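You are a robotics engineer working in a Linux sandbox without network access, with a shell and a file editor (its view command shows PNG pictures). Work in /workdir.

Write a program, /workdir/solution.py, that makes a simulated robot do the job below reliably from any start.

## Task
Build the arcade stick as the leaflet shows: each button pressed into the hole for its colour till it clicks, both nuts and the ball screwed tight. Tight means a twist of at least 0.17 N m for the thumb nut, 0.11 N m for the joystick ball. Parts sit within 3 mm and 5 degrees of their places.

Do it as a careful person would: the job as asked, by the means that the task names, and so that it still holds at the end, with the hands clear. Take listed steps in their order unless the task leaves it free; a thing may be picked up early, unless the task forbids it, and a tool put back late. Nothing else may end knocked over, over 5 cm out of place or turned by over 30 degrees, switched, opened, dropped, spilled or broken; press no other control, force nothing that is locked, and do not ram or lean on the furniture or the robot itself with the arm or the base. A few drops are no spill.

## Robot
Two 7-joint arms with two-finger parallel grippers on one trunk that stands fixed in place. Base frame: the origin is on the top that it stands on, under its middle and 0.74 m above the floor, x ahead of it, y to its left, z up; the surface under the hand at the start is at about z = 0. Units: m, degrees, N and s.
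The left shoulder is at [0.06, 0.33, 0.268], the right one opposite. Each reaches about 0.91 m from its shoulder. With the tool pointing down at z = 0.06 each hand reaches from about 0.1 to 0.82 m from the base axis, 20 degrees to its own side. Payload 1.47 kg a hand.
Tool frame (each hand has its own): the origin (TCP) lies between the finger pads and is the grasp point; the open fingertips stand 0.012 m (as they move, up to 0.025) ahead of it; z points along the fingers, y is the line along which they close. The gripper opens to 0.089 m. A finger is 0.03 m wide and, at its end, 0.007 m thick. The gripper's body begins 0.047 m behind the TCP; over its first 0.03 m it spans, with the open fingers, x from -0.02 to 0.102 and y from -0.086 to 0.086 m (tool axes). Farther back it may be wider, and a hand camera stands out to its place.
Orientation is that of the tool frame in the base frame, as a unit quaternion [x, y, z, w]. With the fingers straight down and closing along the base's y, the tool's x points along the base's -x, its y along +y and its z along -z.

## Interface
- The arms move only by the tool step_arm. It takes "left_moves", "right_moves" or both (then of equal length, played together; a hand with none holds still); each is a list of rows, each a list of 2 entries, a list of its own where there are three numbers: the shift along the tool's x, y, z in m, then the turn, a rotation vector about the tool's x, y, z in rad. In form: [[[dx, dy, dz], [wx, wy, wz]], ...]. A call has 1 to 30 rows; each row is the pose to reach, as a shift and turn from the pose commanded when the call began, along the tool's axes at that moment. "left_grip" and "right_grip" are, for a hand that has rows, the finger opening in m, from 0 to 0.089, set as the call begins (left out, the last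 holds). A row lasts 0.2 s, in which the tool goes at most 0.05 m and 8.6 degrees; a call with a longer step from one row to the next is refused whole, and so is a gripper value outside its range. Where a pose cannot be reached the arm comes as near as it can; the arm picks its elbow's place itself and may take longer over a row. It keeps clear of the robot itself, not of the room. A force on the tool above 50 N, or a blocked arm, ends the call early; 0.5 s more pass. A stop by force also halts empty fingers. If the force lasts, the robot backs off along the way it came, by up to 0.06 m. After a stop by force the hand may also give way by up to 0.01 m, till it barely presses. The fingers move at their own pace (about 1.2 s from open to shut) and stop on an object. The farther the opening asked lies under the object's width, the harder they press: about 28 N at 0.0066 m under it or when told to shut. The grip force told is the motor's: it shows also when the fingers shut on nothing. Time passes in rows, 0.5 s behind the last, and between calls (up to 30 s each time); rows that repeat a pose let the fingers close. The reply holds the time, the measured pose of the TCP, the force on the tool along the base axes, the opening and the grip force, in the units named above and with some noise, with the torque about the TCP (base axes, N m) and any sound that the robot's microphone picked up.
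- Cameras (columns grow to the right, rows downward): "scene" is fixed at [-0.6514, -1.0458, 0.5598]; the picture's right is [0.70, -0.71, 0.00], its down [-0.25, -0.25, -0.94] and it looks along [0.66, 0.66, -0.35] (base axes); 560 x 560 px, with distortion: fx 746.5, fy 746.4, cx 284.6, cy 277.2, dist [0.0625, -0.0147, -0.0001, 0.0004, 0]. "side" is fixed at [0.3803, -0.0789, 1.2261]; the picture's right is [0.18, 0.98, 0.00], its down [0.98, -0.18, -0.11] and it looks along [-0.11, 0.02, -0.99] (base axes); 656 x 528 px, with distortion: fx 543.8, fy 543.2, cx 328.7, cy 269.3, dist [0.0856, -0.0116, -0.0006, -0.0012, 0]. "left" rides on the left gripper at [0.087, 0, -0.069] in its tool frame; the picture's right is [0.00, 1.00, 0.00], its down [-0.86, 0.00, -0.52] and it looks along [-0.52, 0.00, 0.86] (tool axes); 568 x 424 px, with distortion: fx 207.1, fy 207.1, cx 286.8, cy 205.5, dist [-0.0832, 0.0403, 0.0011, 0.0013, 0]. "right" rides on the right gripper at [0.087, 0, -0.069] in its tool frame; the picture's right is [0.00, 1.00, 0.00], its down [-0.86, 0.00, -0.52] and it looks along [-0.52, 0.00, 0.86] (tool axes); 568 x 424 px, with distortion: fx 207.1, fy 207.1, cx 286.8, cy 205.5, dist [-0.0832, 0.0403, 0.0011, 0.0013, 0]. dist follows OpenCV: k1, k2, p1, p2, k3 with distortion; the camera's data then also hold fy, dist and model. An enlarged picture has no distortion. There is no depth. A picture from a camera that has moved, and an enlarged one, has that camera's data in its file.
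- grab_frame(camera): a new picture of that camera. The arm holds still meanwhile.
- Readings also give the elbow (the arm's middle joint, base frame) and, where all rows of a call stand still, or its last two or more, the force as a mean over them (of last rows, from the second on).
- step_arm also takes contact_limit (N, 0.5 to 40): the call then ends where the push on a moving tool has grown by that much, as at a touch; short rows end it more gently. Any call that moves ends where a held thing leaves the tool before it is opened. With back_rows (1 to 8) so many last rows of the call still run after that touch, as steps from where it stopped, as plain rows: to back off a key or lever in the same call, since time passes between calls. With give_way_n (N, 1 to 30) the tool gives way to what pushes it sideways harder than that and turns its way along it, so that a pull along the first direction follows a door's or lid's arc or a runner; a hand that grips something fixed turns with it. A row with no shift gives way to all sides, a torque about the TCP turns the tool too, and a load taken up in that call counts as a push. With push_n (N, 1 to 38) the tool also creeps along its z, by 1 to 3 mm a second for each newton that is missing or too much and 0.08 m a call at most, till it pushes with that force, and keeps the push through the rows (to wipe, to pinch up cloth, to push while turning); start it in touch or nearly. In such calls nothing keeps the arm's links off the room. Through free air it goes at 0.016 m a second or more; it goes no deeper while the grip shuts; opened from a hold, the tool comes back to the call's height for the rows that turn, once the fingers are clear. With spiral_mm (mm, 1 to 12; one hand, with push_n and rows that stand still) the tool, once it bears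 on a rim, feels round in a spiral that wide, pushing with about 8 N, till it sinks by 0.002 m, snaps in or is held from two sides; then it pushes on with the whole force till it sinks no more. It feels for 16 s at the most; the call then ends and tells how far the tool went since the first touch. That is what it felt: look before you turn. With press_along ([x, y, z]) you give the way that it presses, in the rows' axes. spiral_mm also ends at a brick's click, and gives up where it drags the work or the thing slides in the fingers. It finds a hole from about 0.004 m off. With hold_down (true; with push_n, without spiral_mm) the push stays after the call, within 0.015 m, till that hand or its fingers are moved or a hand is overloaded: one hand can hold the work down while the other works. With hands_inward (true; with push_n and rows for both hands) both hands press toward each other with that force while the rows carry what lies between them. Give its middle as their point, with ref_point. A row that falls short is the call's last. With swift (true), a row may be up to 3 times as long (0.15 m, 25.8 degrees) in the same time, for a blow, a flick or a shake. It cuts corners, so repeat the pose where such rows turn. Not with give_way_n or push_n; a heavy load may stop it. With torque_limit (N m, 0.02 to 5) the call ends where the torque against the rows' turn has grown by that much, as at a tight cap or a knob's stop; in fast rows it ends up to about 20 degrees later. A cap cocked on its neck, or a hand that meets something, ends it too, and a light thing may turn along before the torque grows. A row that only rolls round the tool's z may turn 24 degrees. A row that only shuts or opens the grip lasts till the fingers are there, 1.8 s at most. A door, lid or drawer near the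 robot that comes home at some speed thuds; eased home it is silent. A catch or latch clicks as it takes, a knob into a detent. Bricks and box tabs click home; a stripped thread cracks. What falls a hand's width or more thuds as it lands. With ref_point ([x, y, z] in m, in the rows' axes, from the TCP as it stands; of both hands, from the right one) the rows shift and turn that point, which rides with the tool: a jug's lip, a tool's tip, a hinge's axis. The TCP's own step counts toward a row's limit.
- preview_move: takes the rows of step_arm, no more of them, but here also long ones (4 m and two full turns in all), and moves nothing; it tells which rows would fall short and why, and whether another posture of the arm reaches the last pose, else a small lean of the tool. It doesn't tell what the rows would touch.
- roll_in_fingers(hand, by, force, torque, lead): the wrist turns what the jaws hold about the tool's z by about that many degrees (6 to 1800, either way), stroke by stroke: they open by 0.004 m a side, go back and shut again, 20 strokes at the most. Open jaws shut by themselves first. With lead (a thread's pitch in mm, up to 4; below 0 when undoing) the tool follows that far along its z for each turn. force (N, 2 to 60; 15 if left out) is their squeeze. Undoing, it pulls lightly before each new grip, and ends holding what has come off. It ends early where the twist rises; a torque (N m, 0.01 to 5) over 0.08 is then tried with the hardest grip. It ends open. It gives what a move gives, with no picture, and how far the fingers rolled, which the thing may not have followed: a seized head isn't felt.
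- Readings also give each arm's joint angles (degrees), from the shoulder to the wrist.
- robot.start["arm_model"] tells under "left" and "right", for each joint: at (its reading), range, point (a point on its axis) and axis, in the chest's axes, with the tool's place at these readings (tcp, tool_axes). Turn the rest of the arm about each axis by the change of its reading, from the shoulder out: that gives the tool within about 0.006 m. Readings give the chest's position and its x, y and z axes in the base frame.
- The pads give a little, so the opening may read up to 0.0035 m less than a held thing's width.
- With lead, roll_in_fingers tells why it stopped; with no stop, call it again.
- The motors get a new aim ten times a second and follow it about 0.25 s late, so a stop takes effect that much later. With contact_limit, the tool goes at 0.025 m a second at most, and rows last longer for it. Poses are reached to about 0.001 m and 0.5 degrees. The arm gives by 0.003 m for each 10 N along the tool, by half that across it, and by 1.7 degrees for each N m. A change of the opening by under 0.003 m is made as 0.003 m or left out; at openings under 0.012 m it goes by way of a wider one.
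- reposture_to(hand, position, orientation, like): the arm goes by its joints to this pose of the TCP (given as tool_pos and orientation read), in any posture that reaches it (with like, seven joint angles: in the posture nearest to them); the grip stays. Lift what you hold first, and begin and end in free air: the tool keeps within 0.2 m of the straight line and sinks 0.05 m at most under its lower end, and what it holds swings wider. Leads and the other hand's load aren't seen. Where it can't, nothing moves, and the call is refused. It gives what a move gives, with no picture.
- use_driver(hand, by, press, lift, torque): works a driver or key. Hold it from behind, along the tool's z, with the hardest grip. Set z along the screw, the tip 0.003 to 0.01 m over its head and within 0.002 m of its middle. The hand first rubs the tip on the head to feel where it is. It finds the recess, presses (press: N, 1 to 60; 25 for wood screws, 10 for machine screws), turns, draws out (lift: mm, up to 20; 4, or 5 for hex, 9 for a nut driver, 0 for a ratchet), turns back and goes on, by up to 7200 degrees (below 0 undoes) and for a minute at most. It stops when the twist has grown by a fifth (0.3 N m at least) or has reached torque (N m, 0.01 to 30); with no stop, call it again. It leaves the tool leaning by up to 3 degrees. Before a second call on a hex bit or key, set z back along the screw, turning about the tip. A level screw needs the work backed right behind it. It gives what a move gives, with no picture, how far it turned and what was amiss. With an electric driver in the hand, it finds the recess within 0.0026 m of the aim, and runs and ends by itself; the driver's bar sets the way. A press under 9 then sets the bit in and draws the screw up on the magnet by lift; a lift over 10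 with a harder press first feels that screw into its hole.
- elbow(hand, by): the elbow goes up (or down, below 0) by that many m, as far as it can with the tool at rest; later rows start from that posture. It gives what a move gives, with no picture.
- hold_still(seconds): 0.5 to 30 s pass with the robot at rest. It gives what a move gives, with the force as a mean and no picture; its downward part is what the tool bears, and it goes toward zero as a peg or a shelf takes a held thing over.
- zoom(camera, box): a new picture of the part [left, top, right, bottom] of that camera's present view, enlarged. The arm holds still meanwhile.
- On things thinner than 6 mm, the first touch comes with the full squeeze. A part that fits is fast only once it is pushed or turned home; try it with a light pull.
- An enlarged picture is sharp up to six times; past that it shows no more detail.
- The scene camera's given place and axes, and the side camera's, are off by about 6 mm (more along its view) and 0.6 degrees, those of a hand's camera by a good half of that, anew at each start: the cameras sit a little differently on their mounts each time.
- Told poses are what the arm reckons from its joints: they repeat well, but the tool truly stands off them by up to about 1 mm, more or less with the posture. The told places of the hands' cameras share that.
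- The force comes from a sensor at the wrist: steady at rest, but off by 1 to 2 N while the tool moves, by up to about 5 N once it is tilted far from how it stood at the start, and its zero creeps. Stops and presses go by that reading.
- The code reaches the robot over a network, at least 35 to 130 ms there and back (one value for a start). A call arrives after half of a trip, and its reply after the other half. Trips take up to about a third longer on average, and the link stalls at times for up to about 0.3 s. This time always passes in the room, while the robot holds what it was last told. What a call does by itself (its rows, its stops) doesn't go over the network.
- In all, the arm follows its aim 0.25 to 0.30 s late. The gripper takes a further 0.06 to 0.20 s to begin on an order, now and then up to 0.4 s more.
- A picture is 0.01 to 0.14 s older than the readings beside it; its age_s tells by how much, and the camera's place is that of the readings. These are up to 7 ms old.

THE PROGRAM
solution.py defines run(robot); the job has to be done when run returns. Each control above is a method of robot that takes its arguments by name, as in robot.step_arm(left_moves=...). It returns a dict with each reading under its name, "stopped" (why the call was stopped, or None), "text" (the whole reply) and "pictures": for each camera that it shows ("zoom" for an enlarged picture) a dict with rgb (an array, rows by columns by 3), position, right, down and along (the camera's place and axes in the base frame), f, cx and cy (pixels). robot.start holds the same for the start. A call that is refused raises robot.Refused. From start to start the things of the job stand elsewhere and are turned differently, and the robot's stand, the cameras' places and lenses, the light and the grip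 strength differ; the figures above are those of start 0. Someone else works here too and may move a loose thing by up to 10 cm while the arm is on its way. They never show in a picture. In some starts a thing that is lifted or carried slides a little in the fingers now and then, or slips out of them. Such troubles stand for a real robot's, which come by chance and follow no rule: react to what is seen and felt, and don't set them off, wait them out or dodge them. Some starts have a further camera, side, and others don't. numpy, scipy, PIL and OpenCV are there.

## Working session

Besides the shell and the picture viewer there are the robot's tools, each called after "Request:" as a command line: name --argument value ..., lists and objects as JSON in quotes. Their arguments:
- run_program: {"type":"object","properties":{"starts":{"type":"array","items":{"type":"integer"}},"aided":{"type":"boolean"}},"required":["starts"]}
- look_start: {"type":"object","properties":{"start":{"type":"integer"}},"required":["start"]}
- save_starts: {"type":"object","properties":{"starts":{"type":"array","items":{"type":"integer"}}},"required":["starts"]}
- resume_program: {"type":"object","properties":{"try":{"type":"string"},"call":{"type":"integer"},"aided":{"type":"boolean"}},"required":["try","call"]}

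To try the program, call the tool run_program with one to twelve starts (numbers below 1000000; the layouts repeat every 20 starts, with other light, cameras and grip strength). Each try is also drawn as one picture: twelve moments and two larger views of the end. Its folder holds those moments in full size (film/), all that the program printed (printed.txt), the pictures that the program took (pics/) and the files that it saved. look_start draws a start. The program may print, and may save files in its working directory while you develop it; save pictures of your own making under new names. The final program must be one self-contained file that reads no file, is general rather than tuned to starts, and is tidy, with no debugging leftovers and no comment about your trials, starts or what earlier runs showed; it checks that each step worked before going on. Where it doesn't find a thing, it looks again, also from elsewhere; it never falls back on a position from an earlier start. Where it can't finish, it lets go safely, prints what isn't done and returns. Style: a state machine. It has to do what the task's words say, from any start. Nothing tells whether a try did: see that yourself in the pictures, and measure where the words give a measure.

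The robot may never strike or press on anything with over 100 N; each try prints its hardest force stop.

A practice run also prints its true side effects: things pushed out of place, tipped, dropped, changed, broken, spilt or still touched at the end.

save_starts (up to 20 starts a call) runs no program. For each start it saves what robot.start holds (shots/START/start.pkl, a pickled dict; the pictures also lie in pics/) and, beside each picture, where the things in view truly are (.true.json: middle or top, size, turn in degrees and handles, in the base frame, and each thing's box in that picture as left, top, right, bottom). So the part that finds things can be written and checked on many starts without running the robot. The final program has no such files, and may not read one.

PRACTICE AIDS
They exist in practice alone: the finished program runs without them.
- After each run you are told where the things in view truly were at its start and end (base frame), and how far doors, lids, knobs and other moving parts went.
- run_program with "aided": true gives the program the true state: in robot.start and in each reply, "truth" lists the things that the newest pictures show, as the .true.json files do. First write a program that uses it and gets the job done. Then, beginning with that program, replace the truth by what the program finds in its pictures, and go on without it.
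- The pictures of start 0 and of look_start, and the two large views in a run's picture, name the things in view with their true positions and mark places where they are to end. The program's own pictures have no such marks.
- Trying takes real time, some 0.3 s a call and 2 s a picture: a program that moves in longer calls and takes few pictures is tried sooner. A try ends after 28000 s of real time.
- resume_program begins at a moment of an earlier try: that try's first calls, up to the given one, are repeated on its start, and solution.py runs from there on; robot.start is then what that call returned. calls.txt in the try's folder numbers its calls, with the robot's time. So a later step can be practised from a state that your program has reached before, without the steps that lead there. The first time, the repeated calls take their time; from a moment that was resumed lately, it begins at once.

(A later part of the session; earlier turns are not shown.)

```bash
cd /workdir && cat src/s3_arm.py src/s4_see.py
```

```text
# ---------------------------------------------------------------- kinematics

TOOL_DOWN = np.diag([-1.0, 1.0, -1.0])


def tool_at(p, yaw, lean=0.0):
    """The tool pointing down with its camera looking toward yaw; lean tips the wrist that way, camera on top."""
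    return Pose(p, tipped(yaw, lean) @ TOOL_DOWN)


def tool_yaw(tool):
    return heading(tool.R[:, 1]) - 90


class Chain:
    """The kinematics of one arm. Angles are in degrees."""

    def __init__(self, model, chest):
        self.zero = np.array(model["at"], float)
        self.limits = np.array(model["range"], float) + np.outer([8, 8, 8, 0, 8, 8, 8], [1, -1])
        self.points = chest(model["point"])
        self.axes = unit(np.array(model["axis"], float)) @ chest.R.T
        self.tool = chest @ Pose(model["tcp"], Rotation.from_matrix(np.array(model["tool_axes"]).T).as_matrix())
        self.shoulder = self.points[1]

    def forward(self, q):
        """The tool's pose, and a point on each joint's axis and the axis."""
        R, p = np.eye(3), np.zeros(3)
        points, axes = np.empty((7, 3)), np.empty((7, 3))
        for i, angle in enumerate(np.radians(q - self.zero)):
            points[i], axes[i] = R @ self.points[i] + p, R @ self.axes[i]
            R = R @ rotation(self.axes[i] * angle)
            p = points[i] - R @ self.points[i]
        return Pose(p, R) @ self.tool, points, axes

    def follow(self, target, q, free):
        """The posture next to q that reaches target by the free joints, or None."""
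        q = np.array(q, float)
        for _ in range(30):
            tool, points, axes = self.forward(q)
            error = np.concatenate([target.p - tool.p, 0.3 * cv2.Rodrigues(target.R @ tool.R.T)[0][:, 0]])
            size = np.linalg.norm(error)
            if size < 0.8 * MM:
                return q
            jacobian = np.vstack([np.cross(axes, tool.p - points).T, 0.3 * axes.T]) * free
            step = jacobian.T @ np.linalg.solve(jacobian @ jacobian.T + 1e-4 * np.eye(6), error * min(1, 0.1 / size))
            q += np.degrees(step)
        return None

    def settle(self, target, q, fixed):
        """The posture of q's sort that reaches target with one joint fixed, if it is within the joints' ranges."""
        q = np.array(q, float)
        tool = self.forward(q)[0]
        turn = heading(target([0, 0, -0.2]) - self.shoulder) - heading(tool([0, 0, -0.2]) - self.shoulder)
        q[0] = wrap(turn) * self.axes[0, 2]
        tool, _, axes = self.forward(q)
        q[6] = wrap(tool_yaw(target) - tool_yaw(tool)) * np.sign(axes[6, 2])
        q = self.follow(target, q, np.arange(7) != fixed)
        if q is not None:
            q[6] = wrap(q[6])
            if np.all((self.limits[:, 0] < q) & (q < self.limits[:, 1])):
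                return q
        return None

    def posture(self, target, swing=0):
        """The elbow up, or swung aside by that angle; close to the base the wrist is turned over. None: no reach."""
        q = self.settle(target, [0, 0, swing, 120, 0, 60, 0], 2)
        if q is None and gap(target.p, self.shoulder) < 0.23 and target.R[2, 2] < -0.99:
            over = [self.settle(target, [0, -20, 0, 160, side * 155, -35, 0], 4) for side in (1, -1)]
            return min((q for q in over if q is not None), key=lambda q: abs(q[6]), default=None)
        return q


def turned_over(posture):
    return posture[5] < -15


def between(a, b, share):
    return Pose(a.p + (b.p - a.p) * share, a.R @ rotation(rotation_vector(a.R.T @ b.R) * share))


def difference(a, b):
    """The distance and the angle between two poses."""
    return np.linalg.norm(a.p - b.p), np.degrees(np.linalg.norm(rotation_vector(a.R.T @ b.R)))


# ---------------------------------------------------------------- one arm and its camera

class Trouble(Exception):
    """Something did not go as meant; the step has to be taken up again."""


ROW_SECONDS = 0.2
GIVE = 0.38 * MM  # for each newton along the tool


class Arm:
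    """Moves one arm and keeps track of the pose that it was last told, its aim."""

    def __init__(self, robot, name):
        self.robot, self.name, self.reply = robot, name, robot.start
        chest = Pose(robot.start["chest position"], np.array(robot.start["chest axes"]).T)
        self.chain = Chain(robot.start["arm_model"][name], chest)
        self.base = self.chain.shoulder * [1, 1, 0]
        self.aim, self.aim_is_exact = self.tool, True
        self.parked = False
        self.clicks = 0
        self.mount = np.zeros(6)
        self.gains = np.ones(3)
        self.lens = View(robot.start["pictures"][name], OPEN)

    def reading(self, key):
        return np.array(self.reply[f"{self.name}_{key}"], float)

    @property
    def tool(self):
        return Pose(self.reading("tool_pos"), Rotation.from_quat(self.reading("orientation")).as_matrix())

    @property
    def width(self):
        return float(self.reading("width"))

    @property
    def holds(self):
        return self.width > 5 * MM and self.reading("finger_force") > 8

    def call(self, control, **arguments):
        try:
            reply = getattr(self.robot, control)(**arguments)
        except self.robot.Refused as refusal:
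            raise Trouble(f"{control} was refused: {refusal}")
        if f"{self.name}_tool_pos" in reply:
            self.reply = reply
        self.clicks += "snap" in reply["text"]
        return reply

    def rows(self, poses):
        steps = [self.aim.inverse() @ pose for pose in poses]
        return {f"{self.name}_moves": [[step.p.tolist(), rotation_vector(step.R).tolist()] for step in steps]}

    def play(self, poses, grip=None, **options):
        """One call of rows; tells whether the tool went all the way."""
        if grip is not None:
            options[f"{self.name}_grip"] = float(np.clip(grip, 0, OPEN))
        reply = self.call("step_arm", **self.rows(poses), **options)
        distance, angle = difference(self.tool, poses[-1])
        arrived = not reply["stopped"] and distance < (4 if self.aim_is_exact else 8) * MM and angle < 3
        went_far = difference(self.aim, poses[-1])[0] > 10 * MM
        self.aim = poses[-1] if arrived and (self.aim_is_exact or not went_far) else self.tool
        self.aim_is_exact |= went_far or bool(reply["stopped"])
        return arrived

    def push(self, poses, force, **options):
        """Rows under a push along the tool, which is eased off after them."""
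        reply = self.call("step_arm", **self.rows(poses), push_n=force, **options)
        self.aim, self.aim_is_exact = self.tool.raised(-GIVE * max(self.reading("ft_force")[2], 0)), False
        if reply["stopped"]:
            raise Trouble(f"the {self.name} hand's push was stopped: {reply['stopped']}")
        self.play([self.tool] * 2)
        self.aim_is_exact = False

    def glide(self, path, speed=0.15, **options):
        """Goes straight from pose to pose; tells whether it got to the last."""
        poses = []
        for start, end in zip([self.aim] + path, path):
            distance, angle = difference(start, end)
            count = max(1, int(np.ceil(max(distance / (speed * ROW_SECONDS), angle / 8.2))))
            poses += [between(start, end, (k + 1) / count) for k in range(count)]
        poses.append(path[-1])
        return all(self.play(poses[k:k + 21], **options) for k in range(0, len(poses), 21))

    def move(self, *path, **options):
        if not self.glide(list(path), **options):
            raise Trouble(f"the {self.name} hand was stopped short: {self.reply['stopped'] or 'out of reach'}")

    def feel(self, target, force):
        """Goes slowly toward target till it is there or touches something; tells whether it got there."""
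        return self.glide([target], contact_limit=force)

    def spin(self, degrees):
        """Turns the tool, which points down, to the left about its own axis."""
        count = max(1, int(np.ceil(abs(degrees) / 20)))
        if not self.play([self.aim @ flat(0, 0, 0, -degrees * min(1, (k + 1) / count)) for k in range(count + 2)]):
            raise Trouble(f"the {self.name} hand does not turn")

    def can_follow(self, path):
        picked = np.unique(np.linspace(0, len(path) - 1, 30).round().astype(int))
        return "fall short" not in self.call("preview_move", **self.rows([path[k] for k in picked]))["text"]

    def grip(self, opening):
        self.play([self.aim] * 3, opening)

    def reposture(self, target, posture=None):
        posture = self.chain.posture(target) if posture is None else posture
        if posture is None:
            raise Trouble(f"the {self.name} arm has no posture for its place")
        reply = self.call("reposture_to", hand=self.name, position=target.p.tolist(),
                          orientation=Rotation.from_matrix(target.R).as_quat().tolist(), like=posture.tolist())
        distance, angle = difference(self.tool, target)
        if reply["stopped"] or distance > 4 * MM or angle > 3:
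            self.aim = self.tool
            raise Trouble(f"the {self.name} arm did not get to its place: {reply['stopped']}")
        self.aim, self.aim_is_exact = target, True

    def roll(self, by, torque):
        """Grips, screws on and opens; tells whether the twist has risen to that torque."""
        reply = self.call("roll_in_fingers", hand=self.name, by=by, torque=torque, lead=1)
        self.aim, self.aim_is_exact = self.tool, False
        return "twist" in reply["text"]

    def raise_elbow(self):
        self.call("elbow", hand=self.name, by=0.15)

    def polar(self, azimuth, radius, z, turn=0.0, lean=0.0):
        """A pose round the arm's own base; with no turn the camera is outboard."""
        return tool_at(self.base + about_z(azimuth)[:, 0] * radius + UP * z, azimuth + 180 + turn, lean)

    def bearing(self, tool):
        """The azimuth, radius and turn of a pose round the arm's own base."""
        azimuth = heading(tool.p - self.base)
        return azimuth, gap(tool.p, self.base), wrap(tool_yaw(tool) - azimuth - 180)

    def look(self):
        return View(self.call("grab_frame", camera=self.name)["pictures"][self.name], self.width, self.mount, self.gains)

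    def zoom(self, points, margin):
        """An enlarged picture that takes in these points and a margin round them."""
        local = (self.tool @ CAMERA_IN_TOOL).nudged(self.mount).inverse()(np.reshape(points, (-1, 3)))
        pixels, size = self.lens.pixels(local), self.lens.size
        spare = (margin * self.lens.focal[0] / np.maximum(local[:, 2], 0.02))[:, None]
        low, high = (pixels - spare).min(axis=0), (pixels + spare).max(axis=0)
        extent = size * np.clip(((high - low) / size).max(), 1 / 6, 0.95)
        corner = np.clip((low + high - extent) / 2, 0, size - extent)
        reply = self.call("zoom", camera=self.name, box=[int(v) for v in (*corner, *(corner + extent))])
        return View(reply["pictures"]["zoom"], self.width, self.mount, self.gains)


# ---------------------------------------------------------------- finding things in pictures

class Grid:
    """Square cells on the table; rows run along y and columns along x."""

    def __init__(self, low, high, step):
        self.low, self.step = np.array(low[:2], float), step
        self.xy = np.stack(np.meshgrid(*(np.arange(a, b, step) for a, b in zip(low[:2], high[:2]))), axis=-1)

    def points(self, z=0.0):
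        return np.dstack([self.xy, np.full(self.xy.shape[:2], z)])

    def place(self, column, row):
        return self.low + np.array([column, row]) * self.step

    def picture(self, view, z):
        """What the view shows of the level plane at height z, and which cells it sees."""
        points = self.points(z)
        return view.colours(view.project(points)), view.sees(points)

    def read(self, image, points):
        cell = np.round((points[..., :2] - self.low) / self.step).astype(int)
        return image[np.clip(cell[..., 1], 0, len(image) - 1), np.clip(cell[..., 0], 0, image.shape[1] - 1)]


def disc(radius):
    return cv2.getStructuringElement(cv2.MORPH_ELLIPSE, (2 * int(radius) + 1,) * 2)


def find_case(view, near=None):
    """The empty case, by the black rails and pocket on its floor."""
    centre, reach = (view.pose.p, 0.42) if near is None else (near.p, 0.17)
    grid = Grid(centre - reach, centre + reach, 2 * MM)
    rgb, seen = grid.picture(view, 11 * MM)
    lines = cv2.morphologyEx(np.log(rgb.mean(axis=-1) + 8), cv2.MORPH_BLACKHAT, disc(4))
    lines = cv2.GaussianBlur(np.minimum(lines, 0.6) * seen, (0, 0), 1.2)
    cells = Grid((-0.124, -0.124), (0.125, 0.125), grid.step).points()
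    best = (-1.0, None)
    for yaw in np.arange(0, 360, 3) if near is None else near.yaw + np.arange(-3, 4, 1.5):
        local = cells @ about_z(yaw)
        black = POCKET.covers(local) & ~POCKET_INSIDE.covers(local) | RAILS[0].covers(local) | RAILS[1].covers(local)
        floor = np.float32(CASE_INSIDE.covers(local, -14 * MM))
        pattern = cv2.GaussianBlur(np.float32(black), (0, 0), 1.2)
        pattern = (pattern - np.average(pattern, weights=floor)) * floor
        energy = cv2.matchTemplate(lines ** 2, floor, cv2.TM_CCORR) + 5
        score = cv2.matchTemplate(lines, pattern / np.linalg.norm(pattern), cv2.TM_CCORR) / np.sqrt(energy)
        _, top, _, cell = cv2.minMaxLoc(score)
        if top > best[0]:
            best = (top, flat(*grid.place(*cell) - cells[0, 0, :2], 0, yaw))
    fit = fit_model(case_model, best[1], [view], freedom((6, 6, 10), (0, 0, 4)))
    return fit.pose if fit.support > 0.75 and fit.count > 150 else None


def measure_mount(views, near):
    """The camera's offset on its mount and the case's pose, from views of the case from all sides."""
    seen = [(view, find_case(view, near)) for view in views]
    seen = [(view, pose) for view, pose in seen if pose is not None]
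    if len(seen) < 4:
        raise Trouble("the case is not seen from enough sides")
    equations = np.concatenate([np.hstack([-view.told.R, np.eye(3)[:, :2]]) for view, _ in seen])
    x = np.linalg.lstsq(equations, np.concatenate([pose.p for _, pose in seen]), rcond=None)[0]
    fit = fit_model(case_model, flat(*x[3:], 0, seen[0][1].yaw), [view for view, _ in seen],
                    freedom((5, 5, 0), (0, 0, 3)), 2.5 * MM, mount=np.concatenate([x[:3], np.zeros(3)]))
    if fit.support < 0.7:
        raise Trouble("the views of the case don't agree")
    return fit.mount, fit.pose


def table_gains(views, case):
    """The gains that give the table round the case its standard colour."""
    grid = Grid(case.p - [0.15, 0.35, 0], case.p + [0.25, 0.35, 0], 5 * MM)
    rgb = np.concatenate([rgb[seen] for rgb, seen in (grid.picture(view, 0.0) for view in views)])
    r, g, b = rgb.T
    wood = rgb[(r > g) & (g > b) & (b < 0.75 * r) & (r > 60)]
    shares = np.median(wood / wood.mean(axis=1, keepdims=True), axis=0)
    return TABLE_RGB / (shares * np.median(wood))


def patches(view, hue, z, radius=0.45):
    """The outlines, as rectangles (pose, length, width), of what has this hue in the plane at height z."""
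    grid = Grid(view.pose.p - radius, view.pose.p + radius, 2 * MM)
    rgb, seen = grid.picture(view, z)
    mask = cv2.morphologyEx(np.uint8(hue_masks(rgb)[hue] & seen), cv2.MORPH_OPEN, disc(2))
    found = []
    for outline in cv2.findContours(mask, cv2.RETR_EXTERNAL, cv2.CHAIN_APPROX_SIMPLE)[0]:
        centre, (a, b), angle = cv2.minAreaRect(outline)
        found.append((flat(*grid.place(*centre), z, angle + 90 * (b > a)), max(a, b) * grid.step, min(a, b) * grid.step))
    return found


def best_fit(model, guesses, views, sigma, reach):
    return max((fit_model(model, guess, views, sigma, reach) for guess in guesses), key=lambda fit: fit.count,
               default=Fit(Pose(), 0.0, 0))


def either_way(pose):
    return [pose, pose @ flat(0, 0, 0, 180)]


def lying_freedom(kind):
    """How far a part at rest may be from where it is thought to be."""
    if kind is BOARD:
        return freedom((5, 5, 5), (5, 5, 3))
    return freedom((5, 5, 3), (0, 0, 0 if kind in SMALL_KINDS else 4))


def find_panel(view):
    guesses = [guess for pose, length, width in patches(view, "navy", 28 * MM)
               if 0.25 < length < 0.31 and 0.14 < width < 0.18 for guess in either_way(pose)]
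    return best_fit(panel_model, guesses, [view], freedom((8, 8, 5), (0, 0, 5)), 8 * MM)


def find_board(view):
    guesses = [guess for pose, length, width in patches(view, "green", 8 * MM)
               if 0.125 < length < 0.165 and 0.06 < width < 0.09 for guess in either_way(pose)]
    return best_fit(board_model, guesses, [view], freedom((8, 8, 8), (8, 8, 5)), 8 * MM)


def woodiness(rgb):
    """Above zero for wood and below it for paper, metal and plastic; glare cools both."""
    return chroma(rgb)[..., 0] - 0.2 + 0.00065 * rgb.mean(axis=-1)


def wood_mask(rgb):
    rough = cv2.morphologyEx(np.log(rgb.mean(axis=-1) + 8), cv2.MORPH_GRADIENT, disc(2)) > 0.3
    rgb = cv2.GaussianBlur(rgb, (0, 0), 0.8)
    return (woodiness(rgb) > 0.01) & np.all(np.abs(chroma(rgb)) < [0.36, 0.04], axis=-1) & ~rough


def blobs(view, bodies, radius=0.42):
    """Patches of one hue amid wood that are not these bodies, as (hue, place, area in square mm)."""
    grid = Grid(view.pose.p - radius, view.pose.p + radius, 2 * MM)
    rgb, seen = grid.picture(view, 15 * MM)
    free = seen & ~behind(grid.points(15 * MM), view.pose.p, bodies)
    masks = hue_masks(rgb)
    plain = masks["grey"] | masks["wood"]
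    masks["wood"] = plain & (woodiness(rgb) > 0)
    masks["grey"] = plain & ~masks["wood"]
    for hue in ("orange", "teal", "purple", "red", "grey"):
        count, labels, stats, centres = cv2.connectedComponentsWithStats(
            cv2.morphologyEx(np.uint8(masks[hue] & free), cv2.MORPH_OPEN, disc(2)))
        for k in range(1, count):
            area = stats[k, cv2.CC_STAT_AREA] * 4
            if not {"red": 100, "grey": 250}.get(hue, 500) < area < (5000 if hue == "grey" else 2000):
                continue
            blob = np.uint8(labels == k)
            ring = cv2.dilate(blob, disc(6)) > cv2.dilate(blob, disc(2))
            if seen[ring].mean() > 0.9 and masks["wood"][ring].mean() > 0.4:
                yield hue, np.append(grid.place(*centres[k]), 15 * MM), area


def identify(hue, place, area, view):
    """The part that an enlarged view shows at a blob, or None."""
    kinds = [JOYSTICK] if area > 2000 else [kind for kind in SMALL_KINDS if kind.hue == hue]
    found = []
    for kind in kinds:
        for rest in kind.rests:
            middle = {THUMB_NUT: 13, DUST_WASHER: 2, JOYSTICK: 25}.get(kind, 17)
            foot = view.on_plane(view.project(place), (rest + middle) * MM)[:2]
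            for yaw in range(0, 90, 15) if kind is JOYSTICK else [0]:
                sigma = freedom((6, 6, 2), (0, 0, 10 if kind is JOYSTICK else 0))
                fit = fit_model(kind.model, flat(*foot, rest * MM, yaw), [view], sigma, 6 * MM)
                found.append((fit.support * (fit.count > 20), Part(kind, fit.pose)))
    support, part = max(found, key=lambda entry: entry[0])
    return part if support > 0.65 else None


def leaflet_plans(view):
    """The corners of each dark patch with teal in it that may be the leaflet's plan of the panel."""
    level = view.rgb.mean(axis=-1)
    dark_print = (level < 0.5 * cv2.morphologyEx(level, cv2.MORPH_CLOSE, np.ones((71, 71)))) & (woodiness(view.rgb) < 0)
    teal = hue_masks(view.rgb)["teal"]
    mask = cv2.morphologyEx(np.uint8(dark_print | teal), cv2.MORPH_OPEN, disc(1))
    for outline in cv2.findContours(mask, cv2.RETR_EXTERNAL, cv2.CHAIN_APPROX_SIMPLE)[0]:
        x, y, width, height = cv2.boundingRect(outline)
        corners = view.on_plane(cv2.boxPoints(cv2.minAreaRect(outline)), 50 * MM)
        if (cv2.contourArea(outline) > 1000 and teal[y:y + height, x:x + width].sum() > 10
                and gap(corners[0], corners[2]) < 0.25 and view.sees(corners).all()):
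            yield corners


def read_plan(view):
    """The hues of the buttons, in the order of BUTTONS_AT, from an enlarged view of the plan; or None."""
    level = np.uint8(np.clip(cv2.GaussianBlur(view.rgb, (0, 0), 1.5).mean(axis=-1), 0, 255))
    mask = cv2.morphologyEx(cv2.threshold(level, 0, 1, cv2.THRESH_BINARY_INV | cv2.THRESH_OTSU)[1], cv2.MORPH_OPEN, disc(5))
    plate = np.float32([[-140, 80], [140, 80], [140, -80], [-140, -80]])
    ring = Cylinder(0, 0, 12, 0, 0, 12).rim()[0]
    spots = np.float32([ring + at for at in [SHAFT_AT, START_AT] + BUTTONS_AT])
    for outline in cv2.findContours(mask, cv2.RETR_EXTERNAL, cv2.CHAIN_APPROX_SIMPLE)[0]:
        hull = cv2.convexHull(outline)
        quad = np.float32(cv2.approxPolyDP(hull, 0.04 * cv2.arcLength(hull, True), True)[:, 0])
        for turn in range(4) if len(quad) == 4 else []:
            pixels = cv2.perspectiveTransform(spots, cv2.getPerspectiveTransform(plate, np.roll(quad, turn, axis=0)))
            masks = hue_masks(view.colours(pixels))
            hues = [next((hue for hue in masks if masks[hue][k].mean() > 0.8), None) for k in range(len(spots))]
            if hues[:2] == ["red", "red"] and all(hues.count(hue) == 2 for hue in BUTTONS):
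                return hues[2:]
    return None
```

```bash
cd /workdir && cat src/s5_scene.py src/s6_plan.py src/s7_pilot.py
```

```text
# ---------------------------------------------------------------- what stands where

LEVELS = np.array([0, 10, 20, 30, 40, 50, 65, 80, 100, 125, 150, 200]) * MM
ARM_BASE = [cylinder(0, 0, 130, 0, 15), cylinder(0, 0, 100, 0, 350), box(-75, 0, 70, 70, 0, 70)]
POLE = [cylinder(0, 0, 110, 0, 15), box(-30, 0, 130, 60, 0, 70), cylinder(0, 0, 40, 0, 900)]
CASE_HULL = ([box(0, 0, 280, 160, 0, FLOOR_Z)] + POSTS + [cylinder(*at, 6, RIM_Z, STUD_Z) for at in STUDS_AT]
             + [box(137 * side, 0, 6, 160, 0, RIM_Z) for side in (1, -1)]
             + [box(0, 77 * side, 280, 6, 0, RIM_Z) for side in (1, -1)])


class Scene:
    """The case, the loose and the seated parts, and a bound on the height of everything else."""

    def __init__(self, bases):
        self.grid = Grid((-0.25, -1.1), (0.95, 1.1), 4 * MM)
        self.heights = np.full(self.grid.xy.shape[:2], LEVELS[-1])
        self.table = np.zeros(self.heights.shape, bool)
        self.room = None
        self.robot = [(Pose(base), ARM_BASE) for base in bases] + [(Pose(), POLE)]
        for body in self.robot:
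            self.erase(*body)
        self.case = None
        self.loose = []
        self.seated = []

    def carve(self, view):
        """Nothing is higher than a ray that reaches the wood."""
        pixels = np.stack(np.meshgrid(*(np.arange(0, size, 4) + 1.5 for size in view.size)), axis=-1)
        clear = cv2.resize(np.uint8(view.sees(view.on_plane(pixels, 0))), view.size, interpolation=cv2.INTER_NEAREST)
        wood = cv2.erode(np.uint8(wood_mask(view.rgb)) & cv2.erode(clear, disc(4)), disc(1))
        table = wood & (chroma(cv2.GaussianBlur(view.rgb, (0, 0), 1.5))[..., 1] > 0.003)
        for z in LEVELS:
            pixels = np.float32(view.project(self.grid.points(z)))
            free = cv2.remap(wood, pixels, None, cv2.INTER_NEAREST) > 0
            self.heights[free] = np.minimum(self.heights[free], z)
            if z == 0:
                self.table |= cv2.remap(table, pixels, None, cv2.INTER_NEAREST) > 0
        self.room = None

    def erase(self, pose, solids):
        """A known body takes the place of the heights round it."""
        local = pose.inverse()(self.grid.points(pose.p[2]))
        for solid in solids:
            self.heights[solid.covers(local, 20 * MM)] = 0
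        self.room = None

    def add(self, part):
        self.loose = [other for other in self.loose if gap(other.pose.p, part.pose.p) > 15 * MM] + [part]
        self.erase(*part.body)

    def assembly(self):
        """The bodies of the parts in their seats."""
        return [(self.case @ part.pose, part.kind.hull) for part in self.seated]

    def bodies(self, but=None):
        return (self.robot + [(self.case, CASE_HULL)] + self.assembly()
                + [part.body for part in self.loose if part is not but])

    def clearance(self, points, bodies):
        """How far each set of points, along the last but one axis, is from the bodies and from unknown things."""
        if self.room is None:
            self.room = np.dstack([cv2.distanceTransform(np.uint8(self.heights < z), cv2.DIST_L2, 3)
                                   for z in LEVELS[1:]]) * self.grid.step
        unknown = np.maximum(self.grid.read(self.room, points), points[..., 2:] - LEVELS[1:]).min(axis=-1)
        known = np.full(unknown.shape, 0.1)
        for pose, solids in bodies:
            near = np.linalg.norm(points[..., :2] - pose.p[:2], axis=-1) < 0.22
            local = pose.inverse()(points[near])
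            for solid in solids:
                known[near] = np.minimum(known[near], solid.distance(local))
        return known.min(axis=-1), unknown.min(axis=-1)

    def free_places(self, radius):
        """Places on the bare table with that much room round them, and how much more they have."""
        free = self.table & (self.heights == 0)
        for pose, solids in self.bodies():
            local = pose.inverse()(self.grid.points(pose.p[2]))
            for solid in solids:
                free &= ~solid.covers(local)
        room = cv2.distanceTransform(np.uint8(free), cv2.DIST_L2, 3)[::5, ::5] * self.grid.step - radius
        return self.grid.points()[::5, ::5][room > 0], room[room > 0]


# ---------------------------------------------------------------- which arm takes a part how, and by which way

PANEL_HOLE_PAIRS = [((-15, 5), (61, -20)), ((-15, 5), (23, -20)), ((-15, 5), (-15, -35)), ((-15, -35), (23, 20))]
RELAY_COST = 3.0
THREAD_STROKE = 160


@dataclass
class Grasp:
    """The tool's pose in the part's frame, and the fingers' opening round the part and on it."""
    tool: Pose
    opening: float
    width: float
    cost: float = 0.0
    can_seat: bool = True
    swing: float = 0.0


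@dataclass
class Move:
    arm: Arm
    grasp: Grasp
    start: Pose
    goal: Pose
    cost: float
    seats: bool = True


def grasps(kind):
    if kind is PANEL:
        for pair in PANEL_HOLE_PAIRS:
            for a, b in (np.array(pair) * MM, np.array(pair[::-1]) * MM):
                span = gap(a, b)
                corner = tool_at([*(a + b) / 2, -10.5 * MM], heading(b - a) + 90, 45)
                tool = corner @ Pose([15 * MM, 0, -fingertips(span - 30 * MM)])
                for swing in (0, 30, -30, 60, -60):
                    yield Grasp(tool, span - 9 * MM, span - 27 * MM, 0.05 / span + abs(swing) / 60, True, swing)
        return
    width, opening = kind.width * MM, kind.opening * MM
    for yaw in (0, 180) if kind is BOARD else (0,):
        for lean in (0, -30, 25):
            tips = max(kind.tips, 0.3 * abs(lean) + (4 if kind is BOARD else 1)) if lean else kind.tips
            tool = tool_at(UP * tips * MM, yaw, lean) @ Pose([0, 0, -fingertips(width)])
            yield Grasp(tool, opening, width, 0.5 * bool(lean), not lean)
    if kind is BOARD:
        for yaw in (90, 270):
            yield Grasp(tool_at(UP * (kind.tips * MM + fingertips(32 * MM)), yaw), 50 * MM, 32 * MM, 0.5)


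def release_opening(kind, grasp):
    """Just wide enough to let go."""
    return grasp.opening - 3 * MM if kind is PANEL else grasp.width + (12 if kind in (BOARD, JOYSTICK) else 7) * MM


def ramp(value, scale):
    return max(0.0, value / scale) ** 2


class Planner:
    def __init__(self, arms, scene):
        self.arms, self.scene = arms, scene
        self.failed = []

    def other(self, arm):
        return next(other for other in self.arms if other is not arm)

    def distance_cost(self, arm, point):
        radius, apart = gap(point, arm.base), gap(point, self.other(arm).base)
        return ramp(0.22 - radius, 0.05) + ramp(0.125 - radius, 0.004) + ramp(radius - 0.55, 0.06) + ramp(0.26 - apart, 0.035)

    def strain(self, arm, tool, swing):
        """How awkward a pose is for an arm."""
        wrist = tool([0, 0, -0.2])
        cost = self.distance_cost(arm, wrist)
        q = None if cost > 12 else arm.chain.posture(tool, swing)
        if q is None:
            return np.inf
        tried = [difference(tool, pose) for who, pose in self.failed if who is arm]
        return cost + turned_over(q) + (q[6] / 150) ** 4 + sum(4.0 for distance, angle in tried if distance < 25 * MM and angle < 20)

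    def best_turn(self, arm, kind, grasp, pose, bodies, turn=None):
        """The cost and the best of the poses that are the same to the part; turn is the hand's wanted turn."""
        poses = [pose @ flat(0, 0, 0, yaw) for yaw in range(0, 360, kind.symmetry)]
        tools = [pose @ grasp.tool for pose in poses]
        skin = gripper_skin(grasp.opening)
        known, unknown = self.scene.clearance(np.array([tool(skin) for tool in tools]), bodies)
        costs = 4 * np.exp(-known / (3 * MM)) + 4 * np.exp(-unknown / (12 * MM))
        if turn is not None:
            costs += [((arm.bearing(tool)[2] - turn) / 20) ** 2 for tool in tools]
        best = (np.inf, pose)
        for k in np.argsort(costs):
            if costs[k] < best[0]:
                best = min(best, (costs[k] + self.strain(arm, tools[k], grasp.swing), poses[k]), key=lambda entry: entry[0])
        return best

    def moves(self, part, goal, seats, arms):
        """The ways of bringing a part to goal in one grip."""
        kind, bodies = part.kind, self.scene.bodies(but=part)
        for arm in arms:
            for grasp in grasps(kind):
                if seats and not grasp.can_seat:
                    continue
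                first, start = self.best_turn(arm, kind, grasp, part.pose, bodies)
                if np.isfinite(first):
                    slim = replace(grasp, opening=release_opening(kind, grasp))
                    turn = THREAD_STROKE / 2 if seats and kind in TIGHT else None
                    second, end = self.best_turn(arm, kind, slim, goal, bodies, turn)
                    if np.isfinite(second) and (kind is not PANEL or self.same_posture(arm, grasp, start, end)):
                        yield Move(arm, grasp, start, end, first + second + grasp.cost, seats)

    @staticmethod
    def same_posture(arm, grasp, start, end):
        """Whether the wrist needn't turn over between the two."""
        a, b = (arm.chain.posture(pose @ grasp.tool, grasp.swing) for pose in (start, end))
        return abs(a[2] - b[2]) < 20 and abs(a[4] - b[4]) < 130 and abs(a[6] - b[6]) < 170

    def rest_for(self, part, arm, then):
        """A free place where arm can put the part down and then can take it up."""
        size = np.linalg.norm(part.kind.skin[:, :2], axis=1).max()
        places, room = self.scene.free_places(size + 20 * MM)
        costs = [self.distance_cost(arm, place) + self.distance_cost(then, place) + ramp(0.05 - spare, 0.03)
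                 + gap(place, part.pose.p) + gap(place, self.scene.case.p) for place, spare in zip(places, room)]
        return flat(*places[np.argmin(costs)], self.scene.case.yaw) if costs else None

    def rest_near(self, part, arm, grasp):
        """A free place and turn for putting down a part that is in the hand."""
        rest = self.rest_for(part, arm, arm) or part.pose
        return self.best_turn(arm, part.kind, grasp, rest, self.scene.bodies())[1]

    def plan(self, part, seat):
        """The best next move for a part on its way to its seat."""
        options = list(self.moves(part, seat, True, self.arms))
        if part.kind is not PANEL and min((move.cost for move in options), default=np.inf) > RELAY_COST:
            then = min(self.arms, key=lambda arm: self.distance_cost(arm, seat.p))
            for arm in self.arms:
                rest = self.rest_for(part, arm, then)
                if rest is None:
                    continue
                moved = Part(part.kind, rest)
                onward = min((move.cost for move in self.moves(moved, seat, True, [then])), default=np.inf)
                for move in self.moves(part, rest, False, [arm]):
                    move.cost += RELAY_COST + onward
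                    options.append(move)
        return min((move for move in options if np.isfinite(move.cost)), key=lambda move: move.cost, default=None)

    def route(self, arm, start, end, skin, bodies):
        """Poses that lead round the arm's base from start to end, with these points clear of everything."""
        direct = self.raised(self.sweep(arm, start, end, 0.0, 1.0), skin, bodies)
        detour = self.raised(self.sweep(arm, start, end, 0.26, 0.40), skin, bodies)
        peaks = [max(pose.p[2] for pose in path) for path in (direct, detour)]
        return (direct if peaks[0] < peaks[1] + 30 * MM else detour) + [end]

    def sweep(self, arm, start, end, inner, outer):
        """In or out to a ring between these radii, round it, and on to end; a leaning tool turns the short way."""
        (azimuth0, radius0, turn0), (azimuth1, radius1, turn1) = arm.bearing(start), arm.bearing(end)
        if start.R[2, 2] > -0.8:
            turn1 = turn0 + azimuth0 - azimuth1 + wrap(tool_yaw(end) - tool_yaw(start))
        leans = [Pose(R=about_z(-tool_yaw(pose)) @ pose.R) for pose in (start, end)]
        ring0, ring1 = np.clip([radius0, radius1], inner, outer)
        knots = np.array([[azimuth0, radius0, turn0, 0], [azimuth0, ring0, turn0, 0],
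                          [azimuth1, ring1, turn1, 1], [azimuth1, radius1, turn1, 1]])
        poses = [start]
        for a, b in zip(knots, knots[1:]):
            change = np.abs(b - a)
            count = int(np.ceil(max(change[0] / 3, change[1] / 0.025, (change[0] + change[2]) / 8, 3 * change[3])))
            for azimuth, radius, turn, share in np.linspace(a, b, count + 1)[1:]:
                place = arm.polar(azimuth, radius, start.p[2] + (end.p[2] - start.p[2]) * share).p
                poses.append(Pose(place, about_z(azimuth + 180 + turn) @ between(*leans, share).R))
        return poses

    def raised(self, poses, skin, bodies):
        """The poses, lifted over all that is in the way and over any loose part that may have been moved there."""
        points = np.array([pose(skin) for pose in poses])
        floor = max((part.skin[:, 2].max() for part in self.scene.loose), default=0.0) + 10 * MM
        lift = np.maximum(floor - points[..., 2].min(axis=1), 0)
        blocked = np.ones(len(poses), bool)
        for _ in range(14):
            known, unknown = self.scene.clearance(points[blocked] + (lift[blocked, None] * UP)[:, None], bodies)
            blocked[blocked] = (known < 12 * MM) | (unknown < 15 * MM)
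            if not blocked.any():
                break
            lift[blocked] += 10 * MM
        heights = np.array([pose.p[2] for pose in poses]) + lift
        apart = np.maximum(np.abs(np.arange(len(poses))[:, None] - np.arange(len(poses))) - 1, 0)
        heights = (heights - 15 * MM * apart).max(axis=1)
        return [pose.raised(height - pose.p[2]) for pose, height in zip(poses, heights)]


# ---------------------------------------------------------------- getting about and looking round

HUB_Z = 0.2
LOOKOUT_Z = 0.33


class Pilot:
    """Takes one hand at a time from place to place, while the other waits aside."""

    def __init__(self, planner):
        self.planner, self.scene = planner, planner.scene

    @staticmethod
    def hub(arm, tool):
        """A pose high over the table, near the tool's, where the arm can change its posture."""
        azimuth, radius, _ = arm.bearing(tool)
        return Pose(arm.polar(azimuth, np.clip(radius, 0.26, 0.42), max(tool.p[2], HUB_Z)).p, tool.R)

    def route(self, arm, start, end, load=None):
        """load is a held part and the tool's pose in its frame."""
        skin, part = gripper_skin(arm.width), None
        if load is not None:
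            part, grip = load
            skin = np.concatenate([skin, grip.inverse()(part.kind.skin)])
        return self.planner.route(arm, start, end, skin, self.scene.bodies(but=part))

    def withdraw(self, arm, load=None):
        """Up and in to where the arm can change its posture."""
        hub = self.hub(arm, arm.aim)
        if arm.aim.p[2] < HUB_Z - 5 * MM or gap(arm.aim.p, arm.base) > 0.43:
            if gap(arm.aim.p, arm.base) < 0.26:
                hub = arm.aim.raised(hub.p[2] - arm.aim.p[2])
            if not arm.glide(self.route(arm, arm.aim, hub, load), speed=0.2) and not arm.reply["stopped"]:
                arm.raise_elbow()
                arm.glide(self.route(arm, arm.aim, hub, load), speed=0.2)
        if arm.aim.p[2] < HUB_Z - 30 * MM:
            raise Trouble(f"the {arm.name} hand does not get clear")

    def park(self, arm):
        if not arm.parked:
            self.withdraw(arm)
            beside_case = 0.0 if self.scene.case is None else self.scene.case.p[1] + 0.12
            azimuth = -65 if arm.name == "right" else np.degrees(np.arcsin(np.clip(beside_case / 0.38, -0.1, 0.95)))
            arm.reposture(arm.polar(azimuth, 0.38, LOOKOUT_Z))
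            arm.parked = True

    def wake(self, arm):
        self.park(self.planner.other(arm))
        arm.parked = False

    def visit(self, arm, lookout, at_once=False):
        """Goes to a pose high over the table; tells whether the arm got there."""
        self.wake(arm)
        if not at_once:
            self.withdraw(arm)
        try:
            arm.reposture(lookout)
        except Trouble:
            return False
        return True

    def travel(self, arm, target, height, swing=0, load=None):
        """Goes to that height over target, in a posture that gets down to it. A load is carried low if it can be."""
        self.wake(arm)
        if load is not None and self.follow(arm, target, height, load):
            return
        self.withdraw(arm, load)
        hub = self.hub(arm, target)
        ways = [(hub, arm.chain.posture(hub, swing))]
        posture = arm.chain.posture(target, swing)
        if posture is not None and turned_over(posture):
            ways.insert(0, (target.raised(HUB_Z - target.p[2]), posture))
        for hub, posture in ways:
            try:
                arm.reposture(hub, posture)
            except Trouble:
                if load is not None and not arm.holds:
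                    raise
                continue
            if self.follow(arm, target, height, load):
                return
        raise Trouble(f"the {arm.name} arm finds no way to its place")

    def follow(self, arm, target, height, load):
        path = self.route(arm, arm.aim, target.raised(height), load)
        if not arm.can_follow(path + [target]):
            return False
        arm.move(*path, speed=0.2 if load is None else 0.12)
        return True


class Scout:
    """Finds the parts and the leaflet's colour plan, and enters them in the scene."""

    def __init__(self, pilot):
        self.pilot, self.scene, self.arms = pilot, pilot.scene, pilot.planner.arms
        self.hues = None
        self.dismissed = []

    def lookouts(self, arm, radius=0.36, turn=0, lean=22):
        side = 1 if arm.name == "left" else -1
        poses = [arm.polar(side * azimuth, radius, LOOKOUT_Z, turn, lean) for azimuth in range(-75, 101, 25)]
        return [pose for pose in poses if abs(pose.p[1] - self.scene.case.p[1]) < 0.6]

    def lacks(self, kind):
        return sum(part.kind is kind for part in self.scene.loose + self.scene.seated) < KIT[kind]

    def notice(self, arm, view, near=None):
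        """Looks closer at whatever is new in the view: if it may be a missing part, or lies near that place."""
        for kind, find in ((PANEL, find_panel), (BOARD, find_board)):
            if self.lacks(kind):
                fit = find(view)
                if fit.support > 0.6:
                    zoom = arm.zoom(fit.pose(kind.skin), 8 * MM)
                    fit = best_fit(kind.model, either_way(fit.pose), [zoom], lying_freedom(kind), 3 * MM)
                    self.scene.add(Part(kind, fit.pose))
        for corners in leaflet_plans(view) if self.hues is None else []:
            self.hues = self.hues or read_plan(arm.zoom(corners, 8 * MM))
        large = [part.body for part in self.scene.loose if part.kind in (PANEL, BOARD)]
        for hue, place, area in blobs(view, self.scene.robot + [(self.scene.case, [CASE])] + large):
            wanted = any(kind.hue == hue and self.lacks(kind) for kind in KIT)
            if (wanted or near is not None and gap(place, near) < 0.1) and self.is_new(hue, place):
                part = identify(hue, place, area, arm.zoom(place, (65 if area > 2000 else 40) * MM))
                if part is None:
                    self.dismissed.append(place)
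                else:
                    self.scene.add(part)

    def is_new(self, hue, place):
        known = any(part.kind.hue == hue and gap(part.pose.p, place) < (35 if part.kind is JOYSTICK else 20) * MM
                    for part in self.scene.loose)
        in_reach = place[0] > -0.08 and min(gap(place, arm.base) for arm in self.arms) < 0.72
        return in_reach and not known and sum(gap(place, other) < 15 * MM for other in self.dismissed) < 3

    def look_from(self, arm, lookout):
        if self.pilot.visit(arm, lookout):
            view = arm.look()
            self.scene.carve(view)
            self.notice(arm, view)

    def search(self, found, near):
        """Looks from more and more places, first at what lies round near, till found() holds."""
        self.dismissed = []
        for radius, turn, lean in ((0.36, 0, 22), (0.30, 0, 0), (0.40, 90, 0), (0.40, -90, 0), (0.42, 180, 15)):
            for arm in sorted(self.arms, key=lambda arm: gap(arm.base, near)):
                for lookout in sorted(self.lookouts(arm, radius, turn, lean), key=lambda pose: gap(pose.p, near)):
                    self.look_from(arm, lookout)
                    if found():
                        return True
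        return False
```

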